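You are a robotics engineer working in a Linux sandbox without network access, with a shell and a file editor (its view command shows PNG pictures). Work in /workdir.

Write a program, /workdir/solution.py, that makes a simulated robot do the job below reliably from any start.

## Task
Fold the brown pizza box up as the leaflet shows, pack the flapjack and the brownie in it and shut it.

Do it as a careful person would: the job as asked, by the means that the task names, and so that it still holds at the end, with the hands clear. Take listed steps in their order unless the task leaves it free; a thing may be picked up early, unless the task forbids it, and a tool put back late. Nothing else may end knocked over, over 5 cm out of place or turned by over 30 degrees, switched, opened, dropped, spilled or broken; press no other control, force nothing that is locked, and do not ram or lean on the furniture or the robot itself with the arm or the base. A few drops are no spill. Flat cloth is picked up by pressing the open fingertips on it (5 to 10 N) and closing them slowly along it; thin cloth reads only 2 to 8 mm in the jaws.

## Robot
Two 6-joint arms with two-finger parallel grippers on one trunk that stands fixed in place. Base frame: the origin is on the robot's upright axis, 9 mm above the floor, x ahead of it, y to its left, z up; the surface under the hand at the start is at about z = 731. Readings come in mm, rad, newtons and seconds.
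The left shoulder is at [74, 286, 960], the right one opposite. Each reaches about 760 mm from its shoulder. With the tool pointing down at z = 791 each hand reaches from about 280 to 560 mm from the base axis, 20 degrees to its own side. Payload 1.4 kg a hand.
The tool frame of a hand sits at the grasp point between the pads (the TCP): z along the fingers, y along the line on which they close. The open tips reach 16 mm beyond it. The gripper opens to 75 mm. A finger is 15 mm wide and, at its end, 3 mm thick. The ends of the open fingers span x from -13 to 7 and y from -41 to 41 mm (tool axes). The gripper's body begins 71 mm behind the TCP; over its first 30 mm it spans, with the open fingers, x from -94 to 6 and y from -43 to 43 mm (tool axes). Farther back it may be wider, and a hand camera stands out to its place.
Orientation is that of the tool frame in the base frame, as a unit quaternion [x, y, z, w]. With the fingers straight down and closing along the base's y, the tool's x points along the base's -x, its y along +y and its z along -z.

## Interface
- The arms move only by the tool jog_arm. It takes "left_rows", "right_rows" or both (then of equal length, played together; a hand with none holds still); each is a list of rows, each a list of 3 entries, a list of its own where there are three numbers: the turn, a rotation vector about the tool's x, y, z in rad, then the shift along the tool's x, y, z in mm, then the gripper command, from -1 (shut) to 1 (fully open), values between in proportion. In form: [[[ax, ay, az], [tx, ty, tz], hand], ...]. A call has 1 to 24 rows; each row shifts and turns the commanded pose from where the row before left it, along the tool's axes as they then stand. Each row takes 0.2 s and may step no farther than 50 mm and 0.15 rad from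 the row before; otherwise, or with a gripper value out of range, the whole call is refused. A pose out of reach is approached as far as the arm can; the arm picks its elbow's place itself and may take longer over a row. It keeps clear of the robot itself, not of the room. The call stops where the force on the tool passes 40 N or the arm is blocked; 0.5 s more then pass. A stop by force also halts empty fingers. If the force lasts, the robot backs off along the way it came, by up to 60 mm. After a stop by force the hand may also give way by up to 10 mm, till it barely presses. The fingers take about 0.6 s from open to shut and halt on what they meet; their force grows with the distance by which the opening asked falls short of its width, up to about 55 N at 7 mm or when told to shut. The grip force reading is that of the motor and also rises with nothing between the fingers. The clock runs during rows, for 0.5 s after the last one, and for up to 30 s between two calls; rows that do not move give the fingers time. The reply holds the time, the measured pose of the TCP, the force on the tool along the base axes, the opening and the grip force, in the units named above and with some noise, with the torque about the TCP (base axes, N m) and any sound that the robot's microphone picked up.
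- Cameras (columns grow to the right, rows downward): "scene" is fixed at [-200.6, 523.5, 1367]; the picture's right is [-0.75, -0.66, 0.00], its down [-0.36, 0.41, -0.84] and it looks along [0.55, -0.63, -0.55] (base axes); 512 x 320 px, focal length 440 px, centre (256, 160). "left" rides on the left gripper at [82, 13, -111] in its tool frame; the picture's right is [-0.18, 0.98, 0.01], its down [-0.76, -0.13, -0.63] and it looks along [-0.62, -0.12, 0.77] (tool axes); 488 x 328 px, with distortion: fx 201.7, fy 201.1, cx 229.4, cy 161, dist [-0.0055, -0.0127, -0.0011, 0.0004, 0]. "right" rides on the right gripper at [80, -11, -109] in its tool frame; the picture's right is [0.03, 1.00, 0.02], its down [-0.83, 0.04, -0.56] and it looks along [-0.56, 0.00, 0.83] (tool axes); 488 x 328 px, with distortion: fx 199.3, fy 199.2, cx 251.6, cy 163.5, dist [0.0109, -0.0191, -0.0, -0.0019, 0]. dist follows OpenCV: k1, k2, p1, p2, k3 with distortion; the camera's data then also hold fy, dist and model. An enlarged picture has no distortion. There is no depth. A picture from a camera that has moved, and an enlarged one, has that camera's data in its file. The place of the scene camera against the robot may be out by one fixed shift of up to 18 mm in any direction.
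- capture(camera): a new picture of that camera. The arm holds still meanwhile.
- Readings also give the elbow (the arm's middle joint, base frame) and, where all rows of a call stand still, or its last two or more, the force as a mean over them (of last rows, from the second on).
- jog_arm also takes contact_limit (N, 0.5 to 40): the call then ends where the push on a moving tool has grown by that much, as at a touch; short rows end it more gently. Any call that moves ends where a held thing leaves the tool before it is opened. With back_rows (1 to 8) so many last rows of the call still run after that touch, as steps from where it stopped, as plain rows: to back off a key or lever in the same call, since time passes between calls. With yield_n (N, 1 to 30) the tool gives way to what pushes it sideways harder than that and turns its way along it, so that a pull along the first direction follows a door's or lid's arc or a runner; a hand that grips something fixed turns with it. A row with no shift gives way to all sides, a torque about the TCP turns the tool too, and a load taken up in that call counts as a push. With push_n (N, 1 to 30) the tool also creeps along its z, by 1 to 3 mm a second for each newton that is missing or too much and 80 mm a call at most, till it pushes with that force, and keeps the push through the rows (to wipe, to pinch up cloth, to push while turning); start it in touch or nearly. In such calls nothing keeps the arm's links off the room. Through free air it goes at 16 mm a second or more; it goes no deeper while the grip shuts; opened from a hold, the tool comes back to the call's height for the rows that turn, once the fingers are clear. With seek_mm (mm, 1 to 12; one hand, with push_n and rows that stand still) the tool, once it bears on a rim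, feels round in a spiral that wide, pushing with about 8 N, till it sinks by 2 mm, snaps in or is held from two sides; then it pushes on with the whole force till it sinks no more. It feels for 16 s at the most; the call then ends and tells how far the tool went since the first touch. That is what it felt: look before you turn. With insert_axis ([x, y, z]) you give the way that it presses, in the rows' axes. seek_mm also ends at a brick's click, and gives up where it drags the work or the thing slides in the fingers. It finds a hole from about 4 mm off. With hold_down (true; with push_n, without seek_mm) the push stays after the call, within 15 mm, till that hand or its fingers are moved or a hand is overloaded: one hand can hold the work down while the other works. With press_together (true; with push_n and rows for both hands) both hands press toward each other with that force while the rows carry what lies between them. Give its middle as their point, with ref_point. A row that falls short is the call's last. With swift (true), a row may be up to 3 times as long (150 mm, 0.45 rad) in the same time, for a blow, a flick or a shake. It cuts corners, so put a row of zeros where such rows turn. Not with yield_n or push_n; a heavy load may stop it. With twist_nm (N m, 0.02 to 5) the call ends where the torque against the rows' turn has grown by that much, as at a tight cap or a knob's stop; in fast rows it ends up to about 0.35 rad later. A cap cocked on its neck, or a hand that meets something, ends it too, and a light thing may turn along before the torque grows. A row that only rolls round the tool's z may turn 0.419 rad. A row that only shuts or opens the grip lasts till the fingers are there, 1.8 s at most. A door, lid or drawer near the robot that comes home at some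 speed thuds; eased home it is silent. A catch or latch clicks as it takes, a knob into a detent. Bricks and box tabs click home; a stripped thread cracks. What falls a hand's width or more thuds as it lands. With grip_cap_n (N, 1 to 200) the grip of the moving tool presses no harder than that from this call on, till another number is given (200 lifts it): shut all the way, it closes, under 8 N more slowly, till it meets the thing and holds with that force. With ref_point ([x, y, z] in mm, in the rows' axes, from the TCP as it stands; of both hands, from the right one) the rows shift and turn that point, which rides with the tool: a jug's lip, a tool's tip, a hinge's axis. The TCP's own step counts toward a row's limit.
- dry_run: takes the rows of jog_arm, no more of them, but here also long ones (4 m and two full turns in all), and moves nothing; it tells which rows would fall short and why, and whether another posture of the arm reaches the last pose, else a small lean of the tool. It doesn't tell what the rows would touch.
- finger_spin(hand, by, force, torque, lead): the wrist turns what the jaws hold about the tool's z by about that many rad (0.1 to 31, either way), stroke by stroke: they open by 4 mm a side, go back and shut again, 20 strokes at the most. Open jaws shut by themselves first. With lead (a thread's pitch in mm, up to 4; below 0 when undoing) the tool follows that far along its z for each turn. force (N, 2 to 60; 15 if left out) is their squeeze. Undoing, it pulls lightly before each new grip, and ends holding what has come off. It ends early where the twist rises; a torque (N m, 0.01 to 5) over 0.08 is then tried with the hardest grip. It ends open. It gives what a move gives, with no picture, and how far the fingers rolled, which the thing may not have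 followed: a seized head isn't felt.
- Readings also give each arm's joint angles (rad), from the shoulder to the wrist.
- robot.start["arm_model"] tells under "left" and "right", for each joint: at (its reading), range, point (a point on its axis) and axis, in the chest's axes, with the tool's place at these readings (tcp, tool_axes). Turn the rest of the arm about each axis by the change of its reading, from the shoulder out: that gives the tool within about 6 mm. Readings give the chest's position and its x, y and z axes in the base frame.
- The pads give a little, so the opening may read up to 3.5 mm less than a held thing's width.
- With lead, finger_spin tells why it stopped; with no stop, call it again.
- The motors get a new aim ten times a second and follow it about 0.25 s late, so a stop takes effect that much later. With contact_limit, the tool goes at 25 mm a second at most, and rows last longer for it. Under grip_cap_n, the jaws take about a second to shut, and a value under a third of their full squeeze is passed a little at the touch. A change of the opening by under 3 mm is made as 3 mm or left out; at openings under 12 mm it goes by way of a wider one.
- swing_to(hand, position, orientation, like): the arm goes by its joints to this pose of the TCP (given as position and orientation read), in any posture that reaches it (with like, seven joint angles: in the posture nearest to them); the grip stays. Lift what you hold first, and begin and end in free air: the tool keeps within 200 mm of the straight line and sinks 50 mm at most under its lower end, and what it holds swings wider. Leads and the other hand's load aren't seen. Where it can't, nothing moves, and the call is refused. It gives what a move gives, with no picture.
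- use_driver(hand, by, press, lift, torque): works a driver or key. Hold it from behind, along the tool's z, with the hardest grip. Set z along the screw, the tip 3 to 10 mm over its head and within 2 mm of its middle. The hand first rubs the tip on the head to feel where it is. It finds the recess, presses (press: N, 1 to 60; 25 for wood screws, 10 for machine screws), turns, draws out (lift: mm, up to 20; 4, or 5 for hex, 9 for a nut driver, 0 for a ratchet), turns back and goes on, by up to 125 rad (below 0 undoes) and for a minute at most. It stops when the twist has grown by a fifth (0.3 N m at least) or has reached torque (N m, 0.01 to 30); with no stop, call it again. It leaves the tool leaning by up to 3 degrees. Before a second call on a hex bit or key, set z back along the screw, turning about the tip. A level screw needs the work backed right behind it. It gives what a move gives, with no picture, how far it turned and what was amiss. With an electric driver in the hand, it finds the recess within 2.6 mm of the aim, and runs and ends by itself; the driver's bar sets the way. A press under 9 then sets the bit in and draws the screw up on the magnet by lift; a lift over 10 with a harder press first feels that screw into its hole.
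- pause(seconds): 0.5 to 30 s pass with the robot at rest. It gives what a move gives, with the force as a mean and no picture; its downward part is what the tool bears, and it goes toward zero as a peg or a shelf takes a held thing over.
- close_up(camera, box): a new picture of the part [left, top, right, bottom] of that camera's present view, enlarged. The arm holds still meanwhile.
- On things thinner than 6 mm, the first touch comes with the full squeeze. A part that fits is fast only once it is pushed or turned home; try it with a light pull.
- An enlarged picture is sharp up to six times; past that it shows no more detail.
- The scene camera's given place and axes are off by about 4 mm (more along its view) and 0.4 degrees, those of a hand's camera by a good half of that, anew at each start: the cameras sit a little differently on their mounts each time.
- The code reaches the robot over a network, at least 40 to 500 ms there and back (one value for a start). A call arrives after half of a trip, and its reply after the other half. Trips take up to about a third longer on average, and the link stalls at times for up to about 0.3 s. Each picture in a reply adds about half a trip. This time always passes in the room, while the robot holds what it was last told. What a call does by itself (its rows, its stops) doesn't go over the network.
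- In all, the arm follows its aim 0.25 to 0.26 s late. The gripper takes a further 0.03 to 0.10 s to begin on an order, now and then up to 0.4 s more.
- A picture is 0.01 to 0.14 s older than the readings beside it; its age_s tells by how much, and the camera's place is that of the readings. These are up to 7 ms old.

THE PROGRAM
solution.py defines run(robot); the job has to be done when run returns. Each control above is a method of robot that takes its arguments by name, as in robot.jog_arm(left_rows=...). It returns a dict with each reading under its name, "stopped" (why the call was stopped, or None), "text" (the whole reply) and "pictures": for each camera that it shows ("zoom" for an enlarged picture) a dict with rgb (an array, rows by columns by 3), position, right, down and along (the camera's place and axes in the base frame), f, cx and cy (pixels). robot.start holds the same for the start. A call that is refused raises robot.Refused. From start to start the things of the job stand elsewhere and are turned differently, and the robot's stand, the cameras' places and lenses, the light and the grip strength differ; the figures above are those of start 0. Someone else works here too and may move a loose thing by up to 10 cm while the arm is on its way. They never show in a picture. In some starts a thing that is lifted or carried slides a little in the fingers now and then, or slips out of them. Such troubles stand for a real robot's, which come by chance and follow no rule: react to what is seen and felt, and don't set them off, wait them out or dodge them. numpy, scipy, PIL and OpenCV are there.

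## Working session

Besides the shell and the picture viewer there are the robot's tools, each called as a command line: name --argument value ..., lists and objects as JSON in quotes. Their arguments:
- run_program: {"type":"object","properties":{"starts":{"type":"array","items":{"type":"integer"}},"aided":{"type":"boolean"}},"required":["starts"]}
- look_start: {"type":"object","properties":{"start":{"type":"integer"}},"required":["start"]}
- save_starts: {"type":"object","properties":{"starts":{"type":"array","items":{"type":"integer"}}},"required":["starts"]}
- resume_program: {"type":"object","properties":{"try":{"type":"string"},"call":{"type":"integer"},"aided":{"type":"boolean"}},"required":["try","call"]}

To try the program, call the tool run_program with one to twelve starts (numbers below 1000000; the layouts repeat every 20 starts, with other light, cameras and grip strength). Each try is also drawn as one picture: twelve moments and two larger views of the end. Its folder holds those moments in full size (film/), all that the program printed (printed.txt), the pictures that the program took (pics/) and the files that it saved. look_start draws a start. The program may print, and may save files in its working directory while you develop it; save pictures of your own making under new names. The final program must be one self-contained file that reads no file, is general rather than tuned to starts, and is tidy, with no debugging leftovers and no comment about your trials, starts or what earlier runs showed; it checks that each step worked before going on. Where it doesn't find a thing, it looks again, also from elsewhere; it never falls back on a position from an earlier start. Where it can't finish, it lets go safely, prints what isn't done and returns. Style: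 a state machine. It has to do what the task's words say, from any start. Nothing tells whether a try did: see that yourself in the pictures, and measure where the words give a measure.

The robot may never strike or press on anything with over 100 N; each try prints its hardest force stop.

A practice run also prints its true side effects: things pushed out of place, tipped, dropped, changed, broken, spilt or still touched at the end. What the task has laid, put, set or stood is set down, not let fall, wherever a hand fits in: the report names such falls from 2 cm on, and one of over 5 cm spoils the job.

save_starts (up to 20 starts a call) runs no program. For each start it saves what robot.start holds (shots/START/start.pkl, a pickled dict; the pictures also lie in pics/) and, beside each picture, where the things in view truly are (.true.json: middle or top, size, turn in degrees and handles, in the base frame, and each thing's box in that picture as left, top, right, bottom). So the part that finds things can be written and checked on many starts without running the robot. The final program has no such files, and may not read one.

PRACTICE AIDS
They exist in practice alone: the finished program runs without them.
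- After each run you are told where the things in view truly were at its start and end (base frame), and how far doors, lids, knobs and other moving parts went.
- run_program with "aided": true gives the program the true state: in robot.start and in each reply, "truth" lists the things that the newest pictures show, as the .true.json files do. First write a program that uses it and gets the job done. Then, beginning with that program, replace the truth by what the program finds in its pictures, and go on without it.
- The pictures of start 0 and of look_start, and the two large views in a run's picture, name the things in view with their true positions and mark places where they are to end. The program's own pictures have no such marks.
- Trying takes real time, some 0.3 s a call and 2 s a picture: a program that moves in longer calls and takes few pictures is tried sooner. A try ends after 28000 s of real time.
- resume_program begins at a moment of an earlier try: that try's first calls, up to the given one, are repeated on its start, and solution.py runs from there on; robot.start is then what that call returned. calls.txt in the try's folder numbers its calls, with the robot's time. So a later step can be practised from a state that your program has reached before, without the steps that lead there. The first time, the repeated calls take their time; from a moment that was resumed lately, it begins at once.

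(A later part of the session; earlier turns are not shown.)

```bash
cd /workdir; cat dev/fold.py
```

```text
from look import *  #DEV

CREASE_MOMENT = 200.0       # N mm that it takes to bend a long crease
TILTS = (0, 10, -10, 20, -20, 30, -30, 40, -40)
FRONT = ("front", "top", "inner")
LOCKED = dict.fromkeys(FRONT + ("side+", "side-", "front ear+", "front ear-"), 90.0)
WALL = SIDE_END - SIDE_U
SHUT, TIGHT, LOOSE = 1.0, 9.3, 12.5         # openings; the last two are for the double front wall
HEEL = np.array([-94.0, 0.0, -71.0])        # the corner of the gripper's body


def sprung_back(angle):
    """About where a crease comes to rest after it was bent so far."""
    return 0.57 * (angle - 8)


def on_panel(radius, angle):
    """Place (outward from the crease, above the table) on the outer face of a panel at this angle."""
    return polar(radius, angle) + CARD / 2 * np.array([sin(angle), 1 - cos(angle)])


class Stance(namedtuple("Stance", "rig name along tilt facing lean", defaults=(0, 0, 1, 0))):
    """A way for a hand to stand astride a crease that lies on the table, with an outer and an inner finger."""
    def __repr__(self): return str(self[1:])  #DEV

    def axes(self):
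        """Outward, up and along the crease, from the table under it."""
        _, point, direction, _ = PANELS[self.name]
        out = np.array([*direction, 0.0])
        along = np.cross(out, UP)
        return self.rig.box() @ frame(np.c_[out, UP, along], np.r_[point, 0] + self.along * np.abs(along))

    def finger(self, width, which=1):
        """The lower inner corner of the outer (1) or inner (-1) fingertip, in the hand's axes."""
        return TIP + [-5 * np.sign(self.tilt * self.facing), which * self.facing * width / 2, 0]

    def way(self, place, lean, width, push=(0, 0), which=1, opening=None, step=5.0, touch=None):
        """That fingertip at a place (outward, up), the hand's top leaning outward by some degrees."""
        axes, at = self.axes(), self.finger(width, which)
        y, z = self.facing * np.array([cos(lean), -sin(lean), 0]), -np.array([sin(lean), cos(lean), 0])
        R = np.c_[np.cross(y, z), y, z] @ turn([0, np.radians(self.tilt) * self.facing, 0])
        return Way(axes @ frame(R, np.r_[place, 0] - R @ at), width if opening is None else opening,
                   axes[:3, :2] @ push, step, at, touch)

    def leading(self, place, push=(0, 0), step=5.0, width=SHUT):
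        """The back of the inner fingertip at a place."""
        return self.way(place + np.array([2.5, 0]), self.lean, width, push, -1, step=step)

    def swing_axes(self, angle):
        """Onward, toward the crease and along it, for a panel at this angle."""
        return self.axes()[:3, :3] @ turn([0, 0, np.radians(angle + 90)])

    def on_edge(self, shape, bite):
        """The place that lies a bite past the inner wall's edge, for these angles of the three front creases."""
        T = inverse(self.axes()) @ self.rig.box() @ panel_frames(dict(zip(FRONT, shape)))["inner"]
        return apply(T, (0, INNER_END, 0))[:2] - polar(bite, max(90 - self.lean, sum(shape)))


def stances(rig, name, alongs=(0,), leans=(0,), tilts=TILTS):
    return [Stance(rig, name, along, tilt, facing, lean)
            for tilt, lean, along, facing in product(tilts, leans, alongs, (1, -1))]


def pressing_pose(rig, place, heading, tilt, facing, height=CARD):
    """Both open fingertips on a place of the blank, the hand's top tilted toward a heading."""
    back = np.array([cos(heading), sin(heading), 0])
    z = -cos(tilt) * UP - sin(tilt) * back
    y = facing * np.cross(UP, back)
    R = np.c_[np.cross(y, z), y, z]
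    return rig.box() @ frame(R, np.r_[place, height] - R @ (TIP - [4 * facing * (tilt > 0), 0, 0]))


def pressing_options(arm, places):
    sign = 1 if arm.side == "left" else -1
    return [(place, sign * heading, tilt, facing) for tilt, place, heading, facing
            in product((0, 15, 30, 38, 45), places, (90, 115, 65, 140, 40, 180), (1, -1))]


def press_down(rig, arm, way):
    rig.go(arm, Way(frame(origin=12 * UP) @ way.pose, step=15), Way(way.pose, step=4),
           Way(way.pose, push=-4 * UP, step=2), Way(way.pose, push=way.push[:3], step=8))


def take_stand(rig, arm, plan, options, places, force, angles=None):
    """Brings the working hand over its first waypoint and has the other one press the box down at one of the
    places, out of the way of the panels at these angles. Gives the option that was chosen."""
    def hold(option):
        return [Way(pressing_pose(rig, *option), 50, -force * UP, touch=()), Way(pressing_pose(rig, *option, 85), 50)]

    holder = rig.other(arm)
    with rig.supposing(angles or {}):
        option, holding = rig.choose_both(arm, plan, options, hold, pressing_options(holder, places))
    approach(rig, arm, plan(option)[0])
    rig.hover(holder, hold(holding)[0], first=False)
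    press_down(rig, holder, hold(holding)[0])
    return option


def drag_box(rig, to):
    """Slides the flat blank toward a place with the open fingertips pressed on its floor."""
    arm = rig.right

    def plan(option):
        shift = lying(*to, TABLE) @ inverse(rig.box())
        pose, above = pressing_pose(rig, *option), pressing_pose(rig, *option, 85)
        return [Way(pose, FULL_OPEN, -14 * UP, touch=()), Way(shift @ pose, FULL_OPEN, -14 * UP, on_box=True),
                Way(above, FULL_OPEN), Way(shift @ above, FULL_OPEN, on_box=True)]

    option = rig.choose(arm, plan, pressing_options(arm, [(0, -40), (0, 0), (40, -40)]))
    approach(rig, arm, plan(option)[0])
    first, last = plan(option)[:2]
    press_down(rig, arm, first)
    before, path = apply(arm.pose(), TIP), last.pose[:3, 3] - first.pose[:3, 3] + (1e-3, 0, 0)
    shares = np.linspace(0, 1, int(np.linalg.norm(path) / 35) + 2)[1:]
    axes = np.c_[unit(path), np.cross(UP, unit(path)), UP]
    rig.follow(arm, [Way(blend(first.pose, last.pose, share), step=5) for share in shares], [axes] * len(shares),
               (0, -5, -14), (14, 5, -14), (2, 0, -14), 3)
    rig.box_moved(5, 0.05, rig.places[-1] + (apply(arm.pose(), TIP) - before) * [1, 1, 0])
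    rig.lift_off(arm)


def pull_off_cloth(rig, along):
    """Pinches the cloth just beyond the blank's far edge and draws it off, while the other hand holds the blank."""
    arm = rig.right

    def at(option, out, height, opening, force=0):
        pose = pressing_pose(rig, (SIDE_END + out, along), *option, height)
        return Way(pose, opening, -force * UP, 4, touch=("cloth",))

    def plan(option):
        return [at(option, 8, 0, FULL_OPEN, 7), at(option, 62, 6, SHUT), at(option, 62, 100, FULL_OPEN)]

    options = list(product((180, 160, 200, 140, 220), (0, 15, 30), (1, -1)))
    option = take_stand(rig, arm, plan, options, [(-45, 60), (-45, 120), (-100, 60)], 18)
    rig.go(arm, at(option, 8, 0, FULL_OPEN), at(option, 8, 0, FULL_OPEN, 7), grip_cap_n=30)
    rig.go(arm, *[at(option, 8, 0, opening, 7) for opening in (55, 35, 15, 0)], rest=4)
    tell(rig, 'cloth', arm)  #DEV
    rig.go(arm, at(option, 14, 6, 0), at(option, 62, 6, 0))
    rig.trim(arm, 5)
    tell(rig, 'pulled', arm)  #DEV
    rig.go(arm, at(option, 62, 6, FULL_OPEN), rest=4)
    rig.lift_off(arm, 100)
    rig.lift_off(rig.left)


def pinch_side(rig, name, to):
    """Takes a standing side between the fingers, which sets it upright, with room to slide the box to a place.
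    Gives the hand's poses here and there."""
    arm, out = rig.right, WALL * cos(min(rig.angles[name], 85)) + 12

    def plan(stance):
        shift = lying(*to, TABLE) @ inverse(rig.box())
        here = [stance.way((out, height), stance.lean, out + 18, step=10, touch=(name,)) for height in (85, 30)]
        here.append(stance.way((1.5, 20), stance.lean, CARD, opening=SHUT, touch=(name,)))
        return here + [Way(shift @ way.pose, 36, on_box=True) for way in here[::2]]

    stance = rig.choose(arm, plan, stances(rig, name, (0, -20, 20), (-2,)))
    approach(rig, arm, plan(stance)[0])
    _, astride, pinching, _, there = plan(stance)
    rig.expect({name: rig.angles[name] + 4})
    rig.go(arm, astride, grip_cap_n=200)
    rig.trim(arm, 2)
    rig.go(arm, pinching, rest=3)
    return pinching.pose, there.pose


def carry_box(rig, to):
    """Takes the box by its standing far side and slides it to a place (x, y, yaw)."""
    arm, (here, there) = rig.right, pinch_side(rig, "side+", to)
    hold, raised = inverse(arm.pose()) @ rig.box(), frame(origin=4 * UP)
    rig.go(arm, Way(raised @ here, step=2), Way(raised @ there, step=5))
    rig.trim(arm, 2)
    moved = arm.pose() @ hold
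    rig.box_moved(4, 0.03, [*moved[:2, 3], np.arctan2(moved[1, 0], moved[0, 0])])
    rig.go(arm, Way(there, step=2), Way(there, 36, step=4))
    rig.lift_off(arm)


def straighten(rig, name):
    """Holds a side that leans outward upright for a while."""
    arm, (here, _) = rig.right, pinch_side(rig, name, rig.places[-1])
    rig.trim(arm, 2)
    debug("straight", name, watch(rig))  #DEV
    rig.wait(30)
    rig.go(arm, Way(here, 36, step=2))
    rig.lift_off(arm)


def pry_up(rig, name, to_angle):
    """Lifts a flat panel's edge off the table. The inner finger presses the blank down and draws its cut edge to the
    outer one, which then gets as low as it can and pinches it, and the hand rolls about the inner one."""
    arm, depth = rig.right, depth_of(name)
    edge, dig = depth + 6, 1.0

    def standing(stance, height, lean=2.4, force=0.0, span=FULL_OPEN, opening=FULL_OPEN, step=8):
        return Way(stance.way((edge, height), lean, span).pose, opening, -force * UP, step, touch=())

    def rolled(stance, angle, span, closed, push=(0, -28)):
        reach = on_panel(depth, angle) - (depth - span, CARD)
        return stance.way((edge - span, CARD), -np.degrees(np.arctan2(reach[1], reach[0])), span, push, -1, span - closed, 4.5)

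    def plan(stance):
        return [standing(stance, 0, 4, 28), rolled(stance, to_angle, depth + 12, 0), standing(stance, 85)]

    def outer_share():
        return 0.5 + stance.axes()[:3, 2] @ arm.torque / (28 * arm.width)

    stance = rig.choose(arm, plan, stances(rig, name, (0,) if name == "inner" else (0, -25, 25)))
    rig.expect({name: rig.angles[name]})
    for lean, load, dwell in ((2.4, (-0.5, -28), 0), (3.0, (-3.5, -28), 0), (1.8, (-2, -32), 0), (2.4, (-2, -28), 30)):
        load, dwell = _DBG['tries'].pop(0) if _DBG.get('tries') else (load, dwell)  #DEV
        approach(rig, arm, plan(stance)[0])
        rig.go(arm, standing(stance, 8, lean, step=12), grip_cap_n=13)
        rig.trim(arm, 1.2)
        rig.go(arm, standing(stance, 0, lean, step=3), standing(stance, 0, lean, 28))
        log = ['%.2f' % outer_share()]  #DEV
        rig.go(arm, standing(stance, 0, lean, 28, opening=FULL_OPEN - 14), rest=3)
        span = caught = arm.width
        log += [gauge(rig, arm, stance), '%.2f' % outer_share()]  #DEV
        for more in dig * np.array([0.7, 1.2, 1.7]):
            rig.go(arm, standing(stance, 0, lean + more, 28, span, span - 0.7), rest=2)
            log += ['%.2f' % outer_share()]  #DEV
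            if outer_share() > 0.4 + 0.4 * dig:
                break
        log += [gauge(rig, arm, stance), '|']  #DEV
        rig.go(arm, standing(stance, 0, lean + more, 28, span, depth - 2, 100), rest=3)
        span = arm.width
        log += [gauge(rig, arm, stance), '%.2f' % outer_share()]  #DEV
        held = span > depth + 1
        for angle, closed in ((9, 9), (15, 10), (22, 12), (to_angle, 17)):
            if held:
                rig.go(arm, rolled(stance, angle, span, closed, load), grip_cap_n=13 - load[0] / 2)
                if angle == 15 and dwell:
                    log += [gauge(rig, arm, stance)]  #DEV
                    rig.wait(dwell)
                held, reached = arm.width > span - closed + 3, angle
                log += [gauge(rig, arm, stance)]  #DEV
        if span > depth + 1:
            rig.go(arm, rolled(stance, 0.55 * reached, span, 7), rolled(stance, 0.55 * reached, span, -3, (0, -4)))
        rig.lift_off(arm)
        rig.box_moved(4, 0.02, rig.places[-1] + 4 * stance.axes()[:3, 0])
        debug("pry", name, *log, "cap", '%g,%g,%g' % (*load, dwell), "rest", watch(rig))  #DEV
        if span > depth + 1 and reached == to_angle:
            return rig.expect({name: 18})
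        edge = max(edge + min(caught - 70, 0), depth) if caught > 62 else depth + 6
        dig = 1.0 if span > depth + 6 else dig if span > depth + 1 else 0.6 * dig


def bend_over(rig, name, alongs, holds, to_angle, dwell):
    """Pushes a panel whose edge is off the table round its crease and keeps it there for some seconds,
    while the other hand holds the blank."""
    arm, depth, begin, width = rig.right, depth_of(name), rig.angles[name], 45
    bite = min(depth * sin(begin), 14)

    def at(stance, angle, push=0.0):
        place = on_panel(depth, angle) - (0, bite) if angle < 80 else on_panel(depth - 13, angle)
        return stance.way(place, stance.lean, width, polar(push, angle + 90))

    def behind(stance, height):
        return stance.way((depth * cos(begin) + 7, height), stance.lean, width, step=12)

    def plan(stance):
        return [behind(stance, 85), at(stance, begin, 6), at(stance, 90, 8), at(stance, to_angle, 14)]

    stance = take_stand(rig, arm, plan, stances(rig, name, alongs, (12, 5)), holds, 18, {name: 0.87 * to_angle})
    rig.expect({name: max(sprung_back(to_angle), begin + 5)})
    low = depth * sin(begin) - bite
    rig.go(arm, behind(stance, low + 6))
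    rig.trim(arm, 1.5)
    rig.go(arm, stance.way((depth * cos(begin) + 2, low), stance.lean, width, (0, -2 * (low < 2)), step=1.5))
    angles = np.linspace(to_angle, begin + 8, max(int((to_angle - begin) / 16), 0) + 1)[::-1]
    reached = rig.follow(arm, [at(stance, angle) for angle in angles], map(stance.swing_axes, angles),
                         (3, 0, -2), (20, 4, 2), (CREASE_MOMENT / depth, 3 * (begin < 50), 0))
    debug("bent", name, watch(rig))  #DEV
    if reached >= len(angles) - 1:
        rig.wait(dwell)
        rig.go(arm, *[at(stance, angle) for angle in np.linspace(to_angle, 0.48 * to_angle + 8, 4)])
    rig.lift_off(arm)
    rig.lift_off(rig.other(arm))


def ear_way(rig, name, angle, heading, tilt, lift=0.0):
    """Shut fingertips against the outer face of an ear: low and far out, or its side wall would fold instead."""
    _, (u, v), (_, end), _ = PANELS[name]
    T = panel_frames({**rig.angles, name: angle})[name]
    z = -cos(tilt) * UP - sin(tilt) * np.array([cos(heading), sin(heading), 0])
    y = unit(np.cross(z, [cos(heading), sin(heading), 0]))
    R = turn([0, 0.12 * np.sign(u) * cos(angle), 0]) @ np.c_[np.cross(y, z), y, z]
    offsets = (FINGER[:, :3] - TIP) * [1, 0, 1] @ R.T
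    reach = (offsets @ T[:3, 2])[offsets[:, 2] < 26].max() + 4
    tip = apply(T, [np.sign(u) * (SIDE_U + 16), v + end * (depth_of(name) - 12), -reach])
    return Way(rig.box() @ frame(R, tip + lift * UP - R @ TIP), SHUT, step=5 + lift, touch=(name, PANELS[name][0]))


def tuck_ear(rig, name, arm, to_angle):
    """Swings an ear into the box while the other hand holds it. The fingers lead with their straight edge,
    or are tilted till their sloping one is steep."""
    end, angles = PANELS[name][2][1], np.linspace(rig.angles[name] - 16, to_angle, 9)

    def plan(option):
        return [ear_way(rig, name, angles[0], *option, 55)] + [ear_way(rig, name, a, *option) for a in angles[::4]]

    options = ([(off - 90 * end, tilt) for tilt in (0, 12, -10) for off in (0, 15, -15, 30, -30)]
               + [(off + 90 * end, tilt) for tilt in (26, 34) for off in (0, 20, -20, 40, -40, 65, -65, 90, -90)])
    option = take_stand(rig, arm, plan, options, [(0, -55 * end), (0, -80 * end)], 12)
    rig.expect({name: sprung_back(to_angle)})
    rig.go(arm, Way(ear_way(rig, name, angles[0], *option).pose, step=8), grip_cap_n=200)
    rig.trim(arm, 2)
    rig.go(arm, *[ear_way(rig, name, angle, *option) for angle in angles[1:]])
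    rig.trim(arm, 2)
    debug("ear", name, watch(rig))  #DEV
    rig.go(arm, *[ear_way(rig, name, to_angle - back, *option) for back in (25, 50)])
    rig.lift_off(arm)
    rig.lift_off(rig.other(arm))


def front_shape(rig):
    return [rig.angles[name] for name in FRONT]


def rolling(stance, shape, force=0.0):
    """The inner finger on the inner wall, and the outer one close behind the front wall, lest this gives way."""
    stance = stance._replace(lean=np.interp(sum(shape), (160, 240), (stance.lean, 2)))
    place = stance.on_edge(shape, 10)
    wall = np.array([on_panel(radius, shape[0]) - place for radius in range(51, 0, -5)])
    beside = wall @ polar(1, 90 - stance.lean) > min(-6, wall[1] @ polar(1, 90 - stance.lean))
    width = (wall[beside] @ polar(1, -stance.lean)).max() + 3
    return stance.leading(place, polar(force, sum(shape) + 90), width=max(width, SHUT))


def heeled(stance, lean=0, opening=LOOSE, force=0):
    """Both walls held loosely near one end, the hand tilted so that its heel lies on their ridge. Leaning into
    the box, it draws the inner wall's foot toward the front wall."""
    pose = stance._replace(tilt=27).way((2.5 - 36 * sin(lean), 15), lean, LOOSE).pose
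    return Way(pose, opening, -force * UP, 3, HEEL, on_box=True)


def stand_before_front(rig, locking=False):
    def plan(stance):
        ways = [stance.leading((110, 85)), stance.leading(stance.on_edge(shape, 0) + (10, 0)),
                stance.leading(stance.on_edge((95, 46, 44), 11), (-2, -8))]
        return ways + [rolling(stance, (70, 26, 26)), rolling(stance, (82, 44, 58), 12), rolling(stance, (88, 52, 104), 8),
                       stance.way((2, 15), 0, 18), heeled(stance, -3)] * locking

    shape = front_shape(rig)
    options = stances(rig, "front", leans=(24,))
    if locking:
        options = [Stance(rig, "front", along, tilt, 1, 24) for tilt, along in product((0, 7, -7), (-55, -45, -62))]
    return take_stand(rig, rig.left, plan, options, [(0, -45), (-25, -45), (0, -125)], 16, dict.fromkeys(FRONT, 90))


def raise_front(rig):
    """Lifts the front by the inner wall's edge till the front wall is upright, and curls the two creases on it."""
    arm, stance, begin = rig.left, stand_before_front(rig), front_shape(rig)
    bite = min(stance.on_edge(begin, 0)[1] - 1, 12)
    touch = stance.on_edge(begin, bite)
    shapes = [(front, 12, 10) for front in (6, 16, 28, 44, 60, 78) if front > begin[0] + 4]
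    shapes = np.maximum(shapes + [(93, 17, 14), (95, 30, 22), (95, 42, 32), (95, 46, 44)], (0, begin[1] + 6, begin[2] + 6))
    rig.expect({"front": 50, "top": 7, "inner": 39})
    rig.go(arm, stance.leading(touch + (9, 5), step=12), grip_cap_n=200)
    rig.trim(arm, 1.5)
    rig.go(arm, stance.leading(touch + (6, 0)), stance.leading(touch, (-2, 0)))
    rig.follow(arm, [stance.leading(stance.on_edge(shape, bite)) for shape in shapes],
               [stance.swing_axes(sum(shape)) for shape in shapes], (1, -1, -2), (10, 2.5, 2), (2, 1.5, 0))
    rig.go(arm, stance.leading((-10, 84)), stance.leading((45, 84)), stance.leading((70, 95)))
    rig.lift_off(arm, 120)
    rig.lift_off(rig.right)


def unroll_front(rig):
    """Sweeps a tightly curled front flat again: rolled in as it is, it would drag the ears along."""
    arm, stance = rig.left, stand_before_front(rig)
    inside = min(stance.on_edge(front_shape(rig), 0)[0], 0) - 30
    rig.expect({"front": 20, "top": 4, "inner": 30})
    rig.go(arm, stance.leading((110, 110), step=14), stance.leading((inside, 100), step=14), stance.leading((inside, 42), step=10))
    rig.go(arm, *[stance.leading(*way) for way in (((10, 36), (2, 0)), ((45, 28), (3, -1)), ((72, 18), (3, -4)), ((84, 4), (1, -8)))])
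    debug("unrolled", watch(rig))  #DEV
    rig.go(arm, stance.leading((84, 30)))
    rig.lift_off(arm)
    rig.lift_off(rig.right)


def roll_and_lock(rig):
    """Rolls the inner wall down over the ears and takes both walls between the fingers. The gripper's heel then
    presses on their ridge while the fingers close, till the tabs click into their slots."""
    arm, stance, begin = rig.left, stand_before_front(rig, True), front_shape(rig)
    shapes = [(front, 0, 0) for front in (25, 40, 55) if front > begin[0] + 8]
    shapes += [(70, 26, 26), (78, 33, 35), (81, 39, 46), (82, 44, 58), (83, 46, 74), (85, 48, 89), (88, 52, 104)]
    shapes = np.maximum(shapes, np.minimum((0, begin[1] + 5, begin[2] + 8), (0, 44, 85)))
    near = rolling(stance, np.subtract(begin, (6, 0, 10)))
    rig.heard = ""
    rig.expect({"front": 50, "top": 18, "inner": 75})
    rig.go(arm, stance.leading((80, 105), step=14), Way(frame(origin=20 * UP) @ near.pose, near.opening, step=12), near,
           grip_cap_n=200)
    rig.trim(arm, 1.5)
    rolled = rig.follow(arm, [rolling(stance, shape) for shape in shapes], [stance.swing_axes(sum(shape)) for shape in shapes],
                        (1, 0, -2), (20, 2.5, 2), (3, 0.5, 0))
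    if rolled >= len(shapes) - 1:
        holding = stance.way((2.5, 15), 0, LOOSE, step=3)
        rig.go(arm, holding, rest=4)
        tell(rig, 'pinched', arm)  #DEV
        rig.lift_off(rig.right)
        rig.go(arm, heeled(stance))
        rig.go(arm, heeled(stance, -3, force=13))
        for force, grip in product((21, 27, 32), ((-3, LOOSE), (-8, LOOSE), (-4, TIGHT), (0, LOOSE))):
            if rig.heard.count("click") < 2:
                with suppress(OutOfReach):
                    rig.go(arm, heeled(stance, *grip, force), rest=4)
                tell(rig, 'F %d %s' % (force, grip[0]), arm)  #DEV
        rig.go(arm, heeled(stance, force=28), rest=4)
        tell(rig, 'F 28 9', arm)  #DEV
        rig.go(arm, heeled(stance), holding, stance.way((10, 20), 0, 28), rest=3)
    else:
        rig.go(arm, *[rolling(stance, shape) for shape in shapes[rolled::-1]], near)
    if "click" in rig.heard:
        rig.lock(LOCKED)
    rig.lift_off(arm, 115)
    rig.lift_off(rig.right)


def lid_end(rig):
    """Where the flap's crease is, from the back wall's foot."""
    return polar(WALL, rig.angles["back"]) + polar(LID_V - FLAP_V, rig.angles["back"] + rig.angles["lid"])


def lift_lid(rig):
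    """Takes the flat lid by its flap and swings it up, so that its end stays off the table."""
    arm, begin, flap = rig.right, max(rig.angles["back"] + rig.angles["lid"], 0), rig.angles["flap"]

    def on_flap(stance, slope, radius=18, gap=0):
        frames = panel_frames({"back": slope / 6, "lid": 5 * slope / 6, "flap": flap})
        place = apply(inverse(stance.axes()) @ rig.box() @ frames["flap"], (0, FLAP_V - radius, -gap))
        return stance.way(place[:2], 90 - slope - flap, CARD + 2 * gap, opening=SHUT + 2 * gap, step=8)

    def plan(stance):
        return [on_flap(stance, begin, 95, 14), on_flap(stance, begin, gap=14), on_flap(stance, 62), on_flap(stance, 20, 60, 14)]

    stance = take_stand(rig, arm, plan, stances(rig, "back", (0, 25, -25)), [(0, 12)], 10)
    rig.expect({"lid": 20, "back": 0})
    rig.go(arm, on_flap(stance, begin, 55, 14), grip_cap_n=200)
    rig.trim(arm, 2)
    rig.go(arm, on_flap(stance, begin, gap=14), on_flap(stance, begin), rest=3)
    rig.go(arm, *[on_flap(stance, slope) for slope in np.linspace(begin, 62, 7)])
    debug("lid", watch(rig))  #DEV
    rig.go(arm, *[on_flap(stance, slope) for slope in (48, 34, 20)], on_flap(stance, 20, gap=14), rest=2)
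    rig.go(arm, on_flap(stance, 20, 60, 14))
    rig.lift_off(rig.left)


def raise_back(rig):
    """Reaches under the lid with shut fingers, wedges them under its crease and pushes the back wall upright."""
    arm, begin = rig.right, rig.angles["back"]

    def plan(stance):
        return [stance.leading((255, 85)), stance.leading((235, 14)), stance.leading((50, 5)),
                stance.leading(on_panel(40, 92), (-8, 0))]

    stance = take_stand(rig, arm, plan, stances(rig, "back", leans=(54, 50)), [(0, 12), (0, 40)], 22, {"back": 90, "lid": 3})
    rig.expect({"back": 33, "lid": 22})
    under = [(WALL, 0) + polar(*place) for place in ((147, 5), (145, 25), (135, 45), (110, 62), (25, 62))]
    rig.go(arm, stance.leading((250, 14), step=15), *[stance.leading(place, step=14) for place in under], grip_cap_n=200)
    if begin < 8:
        rig.trim(arm, 1.5)
        rig.go(arm, stance.way((56, 0), stance.lean, SHUT, (0, -3)), stance.way((51, 0), stance.lean, SHUT, (-6, -2), step=4))
    angles = [angle for angle in (10, 22, 36, 50, 64, 78, 92) if angle > min(begin, 60)]
    rig.follow(arm, [stance.leading(polar(50, a) + (0, 3) if a < 30 else on_panel(44, a)) for a in angles],
               map(stance.swing_axes, angles), (2, 1, -2), (11, 6, 2), (4, 6, 0))
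    rig.wait(10)
    rig.go(arm, stance.leading(polar(44, 60), step=8), stance.leading((70, 35), step=12), stance.leading((215, 80), step=20))
    rig.lift_off(rig.left)


def shut_lid(rig):
    """The right hand pushes the back wall upright with one finger and lays the lid over with the other. The left
    one backs the box meanwhile, then pushes the flap in behind the front wall, and the lid is pressed home.
    Gives whether it was felt to go all the way down."""
    left, right = rig.arms
    behind = max(lid_end(rig)[0] + 45, 110)

    def backing(stance):
        return [stance.leading((16, 85)), stance.leading((16, 32), step=12), stance.way((20, 56), 12, SHUT)]

    def closing(stance):
        return [stance.way((behind, 85), 50, 30), stance.way((behind, 30), stance.lean, 30, step=14),
                stance.way((2, 36), stance.lean, FULL_OPEN), stance.way((2, 36), 10, FULL_OPEN, (-6, -10))]

    def laid_over(lean, push):
        way = back.way((1, 37), lean, FULL_OPEN, push)
        return Way(way.pose, FULL_OPEN, way.push[:3], 5, back.finger(FULL_OPEN, -1))

    with rig.supposing({"back": 90, "lid": 90}):
        front, back = rig.choose_both(left, backing, stances(rig, "front", leans=(38,)),
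                                      closing, stances(rig, "back", (0, -20), (66, 58), (0, 10, -10, 15)))
    approach(rig, left, backing(front)[0])
    rig.travel(right, right.joints_for(closing(back)[0].pose), 30)
    rig.expect({"back": 42, "lid": 50, "flap": rig.angles["flap"]})
    rig.go(left, backing(front)[1], grip_cap_n=200)
    rig.trim(left, 2)
    rig.go(left, front.leading((1, 32), (-1, 0)))
    rig.go(right, closing(back)[1], back.way((110, 30), back.lean, 30, step=12),
           *[back.way((out, 30), back.lean, FULL_OPEN, step=8) for out in (110, 45)], grip_cap_n=200)
    rig.go(right, *[back.way(on_panel(37, a), back.lean, FULL_OPEN, polar(a / 18, a + 90), step=3) for a in (55, 70, 82, 92)])
    tell(rig, 'upright', right)  #DEV
    rig.go(right, *[back.way((1, 37), lean, FULL_OPEN, (-6, 0), step=4) for lean in (48, 34, 20)], rest=3)
    rig.go(right, back.way((1, 37), 20, FULL_OPEN, (-1, 0)))
    tell(rig, 'eased', right)  #DEV
    rig.go(left, front.leading((18, 36)))
    front = front._replace(lean=12)
    rig.go(left, front.leading((22, 56)))
    rig.trim(left, 1.5)
    snap(rig, (0, 40, 50), 200)  #DEV
    rig.follow(left, [front.leading((out, 56)) for out in (8, 0, -6, -11)], [front.swing_axes(90)] * 4,
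               (0, -1, -2), (8, 1, 2), (1, 0, 0), 2.5)
    tell(rig, 'pushed', left)  #DEV
    snap(rig, (0, 40, 50), 200)  #DEV
    for lean, force in ((16, 2), (13, 5)):
        rig.go(right, laid_over(lean, (-3, -force)))
    tell(rig, 'pressed', right)  #DEV
    rig.go(left, front.leading((-8, 56)), front.leading((42, 58)))
    for force in (5, 8, 10):
        rig.go(right, laid_over(8, (-1, -force)))
    tell(rig, 'home', right)  #DEV
    short = (apply(right.pose(), TIP) - apply(laid_over(8, (0, 0)).pose, TIP))[2]
    debug('short', round(short, 1))  #DEV
    if short < 10:
        rig.expect({"back": 88, "lid": 93, "flap": 85})
    rig.go(right, back.way((1, 37), 8, FULL_OPEN), back.way((12, 45), 8, FULL_OPEN))
    rig.lift_off(right, 110)
    rig.lift_off(left, 110)
    rig.wait(5)
    return short < 3.5
```

```bash
cd /workdir && cat dev/job.py dev/head.txt build.py
```

```text
from fold import *  #DEV
from pack import *  #DEV
from collections import Counter
from functools import partial

MOST_TURNS = 24
EASY_MOVES = 4

# Where the box's floor (x, y, yaw) leaves the hands most room for each kind of work, and what is far from there.
FLAT_SPOT, WALLS_SPOT, LID_SPOT, PACK_SPOT = (350, -170, 0), (378, -160, 0.05), (372, -80, 0.09), (355, -60, 0.05)
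FAR = np.array([15, 50, 0.1])

# For each panel that is bent over: where along it a hand may work, and where the other one may hold.
GRIPS = {
    "side+": ((-30, -55), [(-45, 60)]),
    "side-": ((-30, -55), [(25, 60), (0, 75)]),
    "wing+": ((25, 0), [(-45, -195), (-45, -175)]),
    "wing-": ((25, 0, -20), [(35, -180), (15, -170)]),
    "flap": ((0, 25), [(-35, -200), (-35, -185)]),
}


class Job:
    """The state machine. A state goes by what was last measured: it gives True if its step is done, and otherwise
    makes one stroke toward that and measures again."""

    def __init__(self, robot):
        self.rig = Rig(robot)
        self.nearest, self.strokes, self.choices = None, Counter(), {}
        self.state, self.turns, self.upset, self.pressed_home = 0, 0, False, False

    STATES = (
        ("survey", "find the box and the board"),
        ("free", "get the blank clear of the cloth"),
        ("sides", "fold up the sides"),
        ("ears", "fold in the ears"),
        ("front_wall", "fold up the front wall"),
        ("inner_wall", "roll in the inner wall and lock its tabs"),
        ("lid_edges", "fold up the lid's wings and flap"),
        ("back_wall", "fold up the back wall"),
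        ("pack", "pack the flapjack and the brownie"),
        ("shut", "shut the lid"),
    )

    def run(self):
        while self.state < len(self.STATES) and self.turns < MOST_TURNS:
            self.turns += 1
            turn_begins(self)  #DEV
            try:
                if self.upset:
                    self.recover()
                if getattr(self, self.STATES[self.state][0])():
                    self.state, self.turns = self.state + 1, 0
                    stage_done(self)  #DEV
            except (Trouble, self.rig.robot.Refused) as trouble:
                troubled(trouble)  #DEV
                print("While trying to %s: %s" % (self.STATES[self.state][1], trouble))
                self.upset = True
        self.finish()

    def recover(self):
        for arm in self.rig.arms:
            self.rig.back_out(arm)
        if self.state:
            inspect(self.rig, self.rig.right)
        self.upset = False

    def finish(self):
        for move, arm in product((self.rig.back_out, self.rig.park)[not self.upset:], self.rig.arms):
            try:
                move(arm)
            except (Trouble, self.rig.robot.Refused) as trouble:
                print("While clearing the hands: %s" % trouble)
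        undone = [words for _, words in self.STATES[self.state:]]
        print("Not done: %s." % "; ".join(undone) if undone else "The box is folded, packed and shut.")

    # Helpers of the states

    def roomier_place(self, stroke, slide, spot):
        """A place near the spot with clearly more room for a stroke, if that is needed and the box can get there.
        Its floor never comes much nearer to the table's edge than the blank lay."""
        rig, here = self.rig, self.rig.places[-1]
        worth = 3 if self.strokes["move", self.state] < EASY_MOVES else 9
        best, least, tried = None, rig.rehearse(stroke, here) - worth, [here]
        yaws = np.radians(np.arange(-24, 17, 4)) if slide is carry_box else here[2:]
        places = np.array(list(product(range(300, 421, 10), range(-260, -39, 20), yaws)))
        for place in places[np.linalg.norm((places - spot) / FAR, axis=1).argsort()]:
            if least < (2 if best is None else 3) or len(tried) > 30:
                break
            new = np.linalg.norm((place - tried) / FAR, axis=1).min() > 0.9
            if new and place[0] > self.nearest + 55 and rig.squeeze(place) < min(least - 1, 8):
                tried.append(place)
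                lack = rig.rehearse(stroke, place) + rig.squeeze(place)
                if lack < least and rig.rehearse(partial(slide, rig, place), here) < 8:
                    best, least = place, lack
        if len(tried) > 1: debug("! place", stroke.func.__name__, place_of(rig.box()).round(), None if best is None else best * [1, 1, 57.3], round(least, 1), len(tried))  #DEV
        return best

    def work(self, spot, looker, stroke, *arguments):
        """Makes a stroke, measures what it did and gives its answer. Where the hands lack room for it,
        the box is moved instead."""
        rig, kind, stroke = self.rig, (stroke, *arguments[:1]), partial(stroke, self.rig, *arguments)
        rig.chosen = self.choices.setdefault(kind, Counter())
        slide = carry_box if rig.angles["side+"] > 60 else drag_box
        place, answer = self.roomier_place(stroke, slide, spot), None
        if place is None:
            self.strokes[kind] += 1
            answer = stroke()
        else:
            self.strokes["move", self.state] += 1
            slide(rig, place)
        inspect(rig, looker if place is None else rig.right)
        return answer

    def pry(self, spot, name, to_angle):
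        self.work(spot, self.rig.right, pry_up, name, to_angle)

    def stands(self, spot, name, least, angles, dwells):
        """Gives whether a panel rests at least this steeply, and else bends it, farther and longer each time."""
        rig, bends = self.rig, self.strokes[bend_over, name]
        if rig.angles[name] >= least - 2 * np.clip(bends - 1, 0, 4):
            return True
        if rig.angles[name] < 10:
            self.pry(spot, name, 42)
        else:
            nth = min(bends, len(angles) - 1) if rig.angles[name] > 0.6 * least else 0
            self.work(spot, rig.right, bend_over, name, *GRIPS[name], angles[nth], dwells[nth])
        return False

    # States

    def survey(self):
        rig = self.rig
        find_box(rig)
        calibrate(rig, rig.right)
        calibrate(rig, rig.left)
        rig.things = find_things(rig)
        self.nearest = apply(rig.box(), [(-SIDE_END, v, 0) for v in (-EAR_V, EAR_V)])[:, 0].min()
        return True

    def free(self):
        rig, here = self.rig, self.rig.places[-1]
        if rig.gaps_at(here).get("cloth", np.inf) < -4 and self.strokes[drag_box] < 3:
            self.strokes[drag_box] += 1
            drag_box(rig, here - 42 * rig.box()[:3, 0])
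        else:
            along = cloth_on_blank(rig) if self.strokes[drag_box] and self.turns < 7 else None
            if along is None:
                return True
            pull_off_cloth(rig, along)
        inspect(rig, rig.right)
        return False

    def sides(self):
        return all(self.stands(spot, name, 76, (147, 150), (60, 150))
                   for spot, name in ((FLAT_SPOT, "side+"), (WALLS_SPOT, "side-")))

    def ears(self):
        rig = self.rig
        for name in ("back ear+", "back ear-", "front ear+", "front ear-"):
            if rig.angles[name] < 66:
                arm = rig.right if "back" in name else rig.left
                self.work(WALLS_SPOT, arm, tuck_ear, name, arm, min(146 + 7 * self.strokes[tuck_ear, name], 160))
                return False
        return True

    def front_wall(self):
        rig = self.rig
        if rig.angles["front"] > 38:
            return True
        if Stance(rig, "front").on_edge(front_shape(rig), 0)[1] < 10:
            self.pry(WALLS_SPOT, "inner", 52)
        else:
            self.work(WALLS_SPOT, rig.left, raise_front)
        return False

    def inner_wall(self):
        rig = self.rig
        if rig.angles["front"] > 72 and sum(front_shape(rig)) > 230:
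            rig.lock(LOCKED)
            return True
        if sum(front_shape(rig)[1:]) > 80:
            self.work(LID_SPOT, rig.left, unroll_front)
            return False
        if not (self.ears() and self.front_wall()):
            return False
        for name in ("side+", "side-"):
            if rig.angles[name] < 78 and self.strokes[straighten, name] <= self.strokes[roll_and_lock,]:
                self.work(LID_SPOT, rig.right, straighten, name)
                return False
        self.work(LID_SPOT, rig.left, roll_and_lock)
        return False

    def lid_edges(self):
        return (all(self.stands(LID_SPOT, name, 89, (158, 161, 168), (10, 20, 60)) for name in ("wing+", "wing-"))
                and self.stands(LID_SPOT, "flap", 50, (120, 132, 144), (0, 0, 0)))

    def back_wall(self):
        rig = self.rig
        if rig.angles["back"] > 22:
            return True
        self.work(LID_SPOT, rig.left, lift_lid if lid_end(rig)[1] < 30 else raise_back)
        return False

    def pack(self):
        rig = self.rig
        packed = sum(self.strokes[pack_bar, slot] for slot in SLOTS)
        rig.things["board"] = find_board(rig)
        bars, slack = find_bars(rig, packed), 9 + 2 * max(packed - 2, 0)
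        loose = [bar for bar in bars if not any(lies_in(rig, bar, slot, slack) for slot in SLOTS)]
        if not loose:
            return True
        other = bars[1] if loose[0] is bars[0] else bars[0]
        free = max(SLOTS, key=lambda slot: np.linalg.norm(apply(rig.box(), (slot, 0, 0)) - other[:3, 3]))
        self.work(PACK_SPOT, rig.left, pack_bar, free, loose[0])
        return False

    def shut(self):
        rig = self.rig
        level = rig.angles["back"] > 75 and abs(rig.angles["back"] + rig.angles["lid"] - 182) < 3.6
        if level and (self.pressed_home or self.strokes[shut_lid,] > 2) and not bars_show(rig):
            return True
        if self.back_wall():
            self.pressed_home = self.work(LID_SPOT, rig.left, shut_lid)
        return False


def run(robot):
    Job(robot).run()
"""Folds the brown pizza box as its leaflet shows, packs the flapjack and the brownie in it and shuts it.

The arms are soft and their readings are off, so both are first calibrated against the flat blank with their own
cameras. The state machine (class Job) then goes through the leaflet's steps. After each stroke the box is measured
in a picture, and a stroke that fell short is made again.
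"""
"""build.py [final] [x.ck] [key=value ...] [-o file]"""
import sys,re,ast
args=sys.argv[1:]; final='final' in args
name=args[args.index('-o')+1] if '-o' in args else 'solution.py'
parts=['kin','box','clear','see','arm','belief','rig','look','fold','pack','job']+([] if final else ['truth','viz','dbg'])
TITLES=dict(kin='Poses and kinematics',box='The blank and the cameras',clear='Room for the arms',see='Finding things in pictures',arm='One arm',
  belief='What is known',rig='Both arms',look='Looking',fold='Folding strokes',pack='Packing',job='The job')
imports=set(); out=[]
for p in parts:
    body=[]
    for l in open(f'dev/{p}.py'):
        if re.match(r'from \w+ import \*  #DEV',l) or (final and l.rstrip().endswith('#DEV')): continue
        if re.match(r'(import|from) ',l): imports.add(l); continue
        body.append(l)
    out.append('# '+'-'*4+' %s '%TITLES.get(p,p)+'-'*4+'\n\n'+''.join(body).strip('\n')+'\n')
std=lambda l:not re.search('numpy|scipy|cv2',l)
key=lambda l:(l.startswith('from'),l)
text=open('dev/head.txt').read()+''.join(sorted(filter(std,imports),key=key))+'\n'+''.join(sorted((l for l in imports if not std(l)),key=key))+'\n\n'+'\n\n'.join(out)
text=re.sub(r'\n\n\n+(?= )','\n\n',text)
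for a in args:
    if a.endswith('.ck'): text+='CK=%r\n'%open(a).read(); print('resume at call',re.search(r'(\d+)\.ck',a)[1])
    elif '=' in a:
        k,v=a.split('=',1); text+='OPT[%r]=%r\n'%(k,int(v) if v.isdigit() else v)
ast.parse(text); open(name,'w').write(text)
```

```bash
cd /workdir && for s in 22 41 42; do echo $s; grep -E "^(pry|seen|!|==)" runs/073_start$s*/debug.txt | cut -c1-210 | tail -24; done 2>&1 | head -90; ls runs | tail
```

```text
22
41
42
072_start41
072_start42
072_start59
072_start67
072_start87
073_start22
073_start25
073_start39
073_start41
073_start42
```

```bash
cd /workdir && for s in 22 41 42; do echo $s; cat runs/073_start$s/debug.txt | cut -c1-230 | tail -22; done 2>&1 | head -90
```

```text
22
[459] look r 103/0.63 0.54 d 0.5 23.1 [ 366. -268.    4.] [-3. 19. -1.]
[462] look r 131/0.62 0.51 d 0.3 1.2 [ 359. -246.    3.] [ 5. -3. -0.]
[462] seen [ 358. -246.    3.] 
[462] ! choose  [('side-', 0, -30, -1, 0)] 1.4
[465] look r 107/0.57 0.49 d 0.3 1.8 [ 358. -246.    3.] [ 5. -2. -0.]
[487] pry side- 0.67 -0/68/8/1 0.50 0.98 -0/66/0/-5 | 0/48/8/-2 0.54 cap -0.5,-28,0 rest 0
[490] look r 104/0.55 0.47 d 0.3 2.6 [ 354. -247.    3.] [ 7. -1.  0.]
[512] pry side- 0.78 0/64/8/1 0.47 0.90 0/62/0/-6 | 0/47/6/-2 0.56 cap -3.5,-28,0 rest 0
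[517] look r 107/0.54 0.49 d 0.2 1.4 [ 351. -244.    3.] [ 8. -3. -0.]
[535] pry side- 0.97 -0/62/6/-0 0.64 1.03 -0/60/0/-6 | -0/46/2/-4 0.90 cap -2,-33,0 rest -0
[540] look r 108/0.53 0.48 d 0.2 3.9 [ 348. -245.    3.] [10. -2. -0.]
[572] pry side- 0.51 0/63/6/1 0.44 0.71 0/62/1/-5 | 0/51/9/-1 0.43 7/50/11/8 12/49/10/10 20/48/12/10 38/44/12/11 cap -6,-28,0 rest 13
[575] look r 169/0.55 0.50 d 0.3 1.5 [ 347. -244.    3.] [ 6. -2. -0.]
[578] look r 116/0.60 0.53 d 0.4 1.1 [ 348. -245.    4.] [ 5. -1. -0.]
[578] seen [ 349. -245.    4.] wing+ 25(14) side- 13(13)
[578] ! choose  [('side+', 0, 0, 1, 0)] 0.0
[581] look r 102/0.63 0.50 d 0.3 1.3 [ 349. -245.    4.] [ 5. -1. -0.]
[613] pry side+ 0.82 0/67/15/3 0.11 0.85 0/67/0/-4 | 0/53/9/1 0.09 8/53/16/7 14/52/14/7 21/52/12/8 12/37/0/9 cap -0.5,-28,0 rest 10
[616] look r 79/0.66 0.49 d 0.6 6.7 [ 353. -244.    4.] [-3. -2.  0.]
[621] look r 106/0.59 0.47 d 0.5 0.6 [ 346. -244.    3.] [ 4. -2.  0.]
[621] seen [ 346. -245.    4.] side+ 16(10) wing+ 18(14)
[621] end t=817 wall=994 cpu=25
41
[285] ! TROUBLE a move was cut short: stopped in row 1 (right hand): the force on the tool passed its limit at 40 N (the readings are from after the stop); the commanded pose is now the measured one ['pry', 'work', 'pry_up', 'go',
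[285] ! reset left [0. 0. 0. 0. 0. 0.]
[287] ! reset right [-12. -22. -21.  22.   3. -33.]
[288] ! reset right [-0. -1. -1. -2.  2.  0.]
[294] look r 152/0.53 0.48 d 0.2 2.7 [ 337. -156.   23.] [11.  2. -0.]
[299] look r 76/0.53 0.47 d 0.4 2.4 [ 340. -157.   23.] [ 8.  3. -0.]
[299] seen [ 340. -155.   23.] side- 1(1)
[299] ! choose  [('side-', 0, -30, -1, 0)] 1.4
[306] look r 117/0.58 0.44 d 0.2 0.9 [ 340. -155.   23.] [ 8.  2. -0.]
[328] pry side- 0.67 1/68/12/1 0.41 0.88 1/65/0/-5 | 1/48/10/-1 0.33 cap -2,-33,0 rest 1
[331] look r 117/0.59 0.46 d 0.3 1.1 [ 336. -157.   23.] [10.  3. -0.]
[363] pry side- 0.68 1/67/9/1 0.50 0.78 1/66/1/-4 | 1/51/8/-1 0.47 7/50/10/11 13/50/15/11 20/49/13/11 39/44/14/10 cap -6,-28,0 rest 12
[368] look r 152/0.55 0.48 d 0.2 2.6 [ 332. -158.   23.] [11.  3. -0.]
[371] look r 105/0.57 0.50 d 0.5 1.4 [ 335. -157.   23.] [ 9.  3. -0.]
[371] seen [ 335. -157.   23.] side- 13(12)
[371] ! choose  [('side+', 0, 0, 1, 0)] 0.0
[374] look r 102/0.61 0.52 d 0.2 0.9 [ 335. -157.   23.] [ 8.  2. -0.]
[406] pry side+ 0.97 0/65/10/1 0.14 1.02 0/63/0/-6 | 0/50/9/-3 0.32 8/49/16/6 14/49/14/5 21/49/12/6 38/44/15/6 cap -0.5,-28,0 rest 12
[409] look r 86/0.67 0.63 d 0.1 3.0 [ 339. -155.   23.] [ 4.  0. -0.]
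[414] look r 95/0.56 0.43 d 0.1 0.9 [ 336. -157.   23.] [ 7.  2. -0.]
[414] seen [ 336. -157.   23.] side+ 11(12)
[414] end t=572 wall=683 cpu=17
42
[492] ! choose  [('side-', 0, 20, 1, 0)] 1.0
[497] look r 63/0.52 0.34 d 0.3 1.2 [ 365. -248.    1.] [ 5. -1. -0.]
[527] pry side- 0.66 -0/65/11/1 0.44 0.87 -0/63/0/-4 | 0/50/9/-1 0.54 7/49/14/3 13/49/13/4 2/39/0/2 cap -0.5,-28,0 rest 2
[530] look r 62/0.53 0.35 d 0.1 2.2 [ 360. -249.    1.] [ 7. -2.  0.]
[562] pry side- 0.83 1/71/8/-0 0.58 0.80 1/70/2/-3 | 2/58/8/-1 0.52 9/58/14/7 14/58/12/7 22/57/9/7 39/47/6/7 cap -3.5,-28,0 rest 16
[567] look r 164/0.53 0.48 d 0.0 3.1 [ 358. -250.    1.] [ 8. -1.  0.]
[572] look r 65/0.49 0.45 d 0.2 2.0 [ 361. -250.    1.] [5. 0. 0.]
[572] seen [ 361. -250.    1.] wing+ 26(12) side- 16(16)
[572] ! choose  [('side+', 0, 0, 1, 0)] 0.0
[577] look r 77/0.55 0.44 d 0.3 1.3 [ 361. -250.    1.] [ 4. -1.  0.]
[599] pry side+ 0.03 0/64/16/3 0.06 0.86 0/64/0/-4 | 0/48/0/-2 0.81 cap -0.5,-28,0 rest 0
[602] look r 78/0.58 0.45 d 0.4 0.8 [ 366. -249.    1.] [ 2. -1. -0.]
[632] pry side+ 0.90 0/65/16/2 0.16 0.89 0/65/0/-4 | 0/49/12/0 0.07 8/49/10/10 14/49/9/10 2/37/0/10 cap -3.5,-28,0 rest 2
[635] look r 79/0.55 0.38 d 0.4 9.4 [ 369. -249.    2.] [-5. -2. -0.]
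[663] ! TROUBLE a move was cut short: stopped in row 8 (right hand): the force on the tool passed its limit at 40 N (the readings are from after the stop); the commanded pose is now the measured one ['pry', 'work', 'pry_up', 'go',
[663] ! reset left [0. 0. 0. 0. 0. 0.]
[665] ! reset right [ -2. -47.   1.   1.   2.  -5.]
[666] ! reset right [-0. -1. -2.  2.  1. -2.]
[672] look r 66/0.69 0.54 d 0.7 8.2 [ 360. -248.    2.] [-5. -4.  0.]
[677] look r 101/0.54 0.46 d 0.5 0.9 [ 351. -249.    1.] [ 4. -2.  1.]
[677] seen [ 350. -250.    2.] side+ 13(12) wing+ 18(12)
[677] end t=865 wall=1056 cpu=27
```

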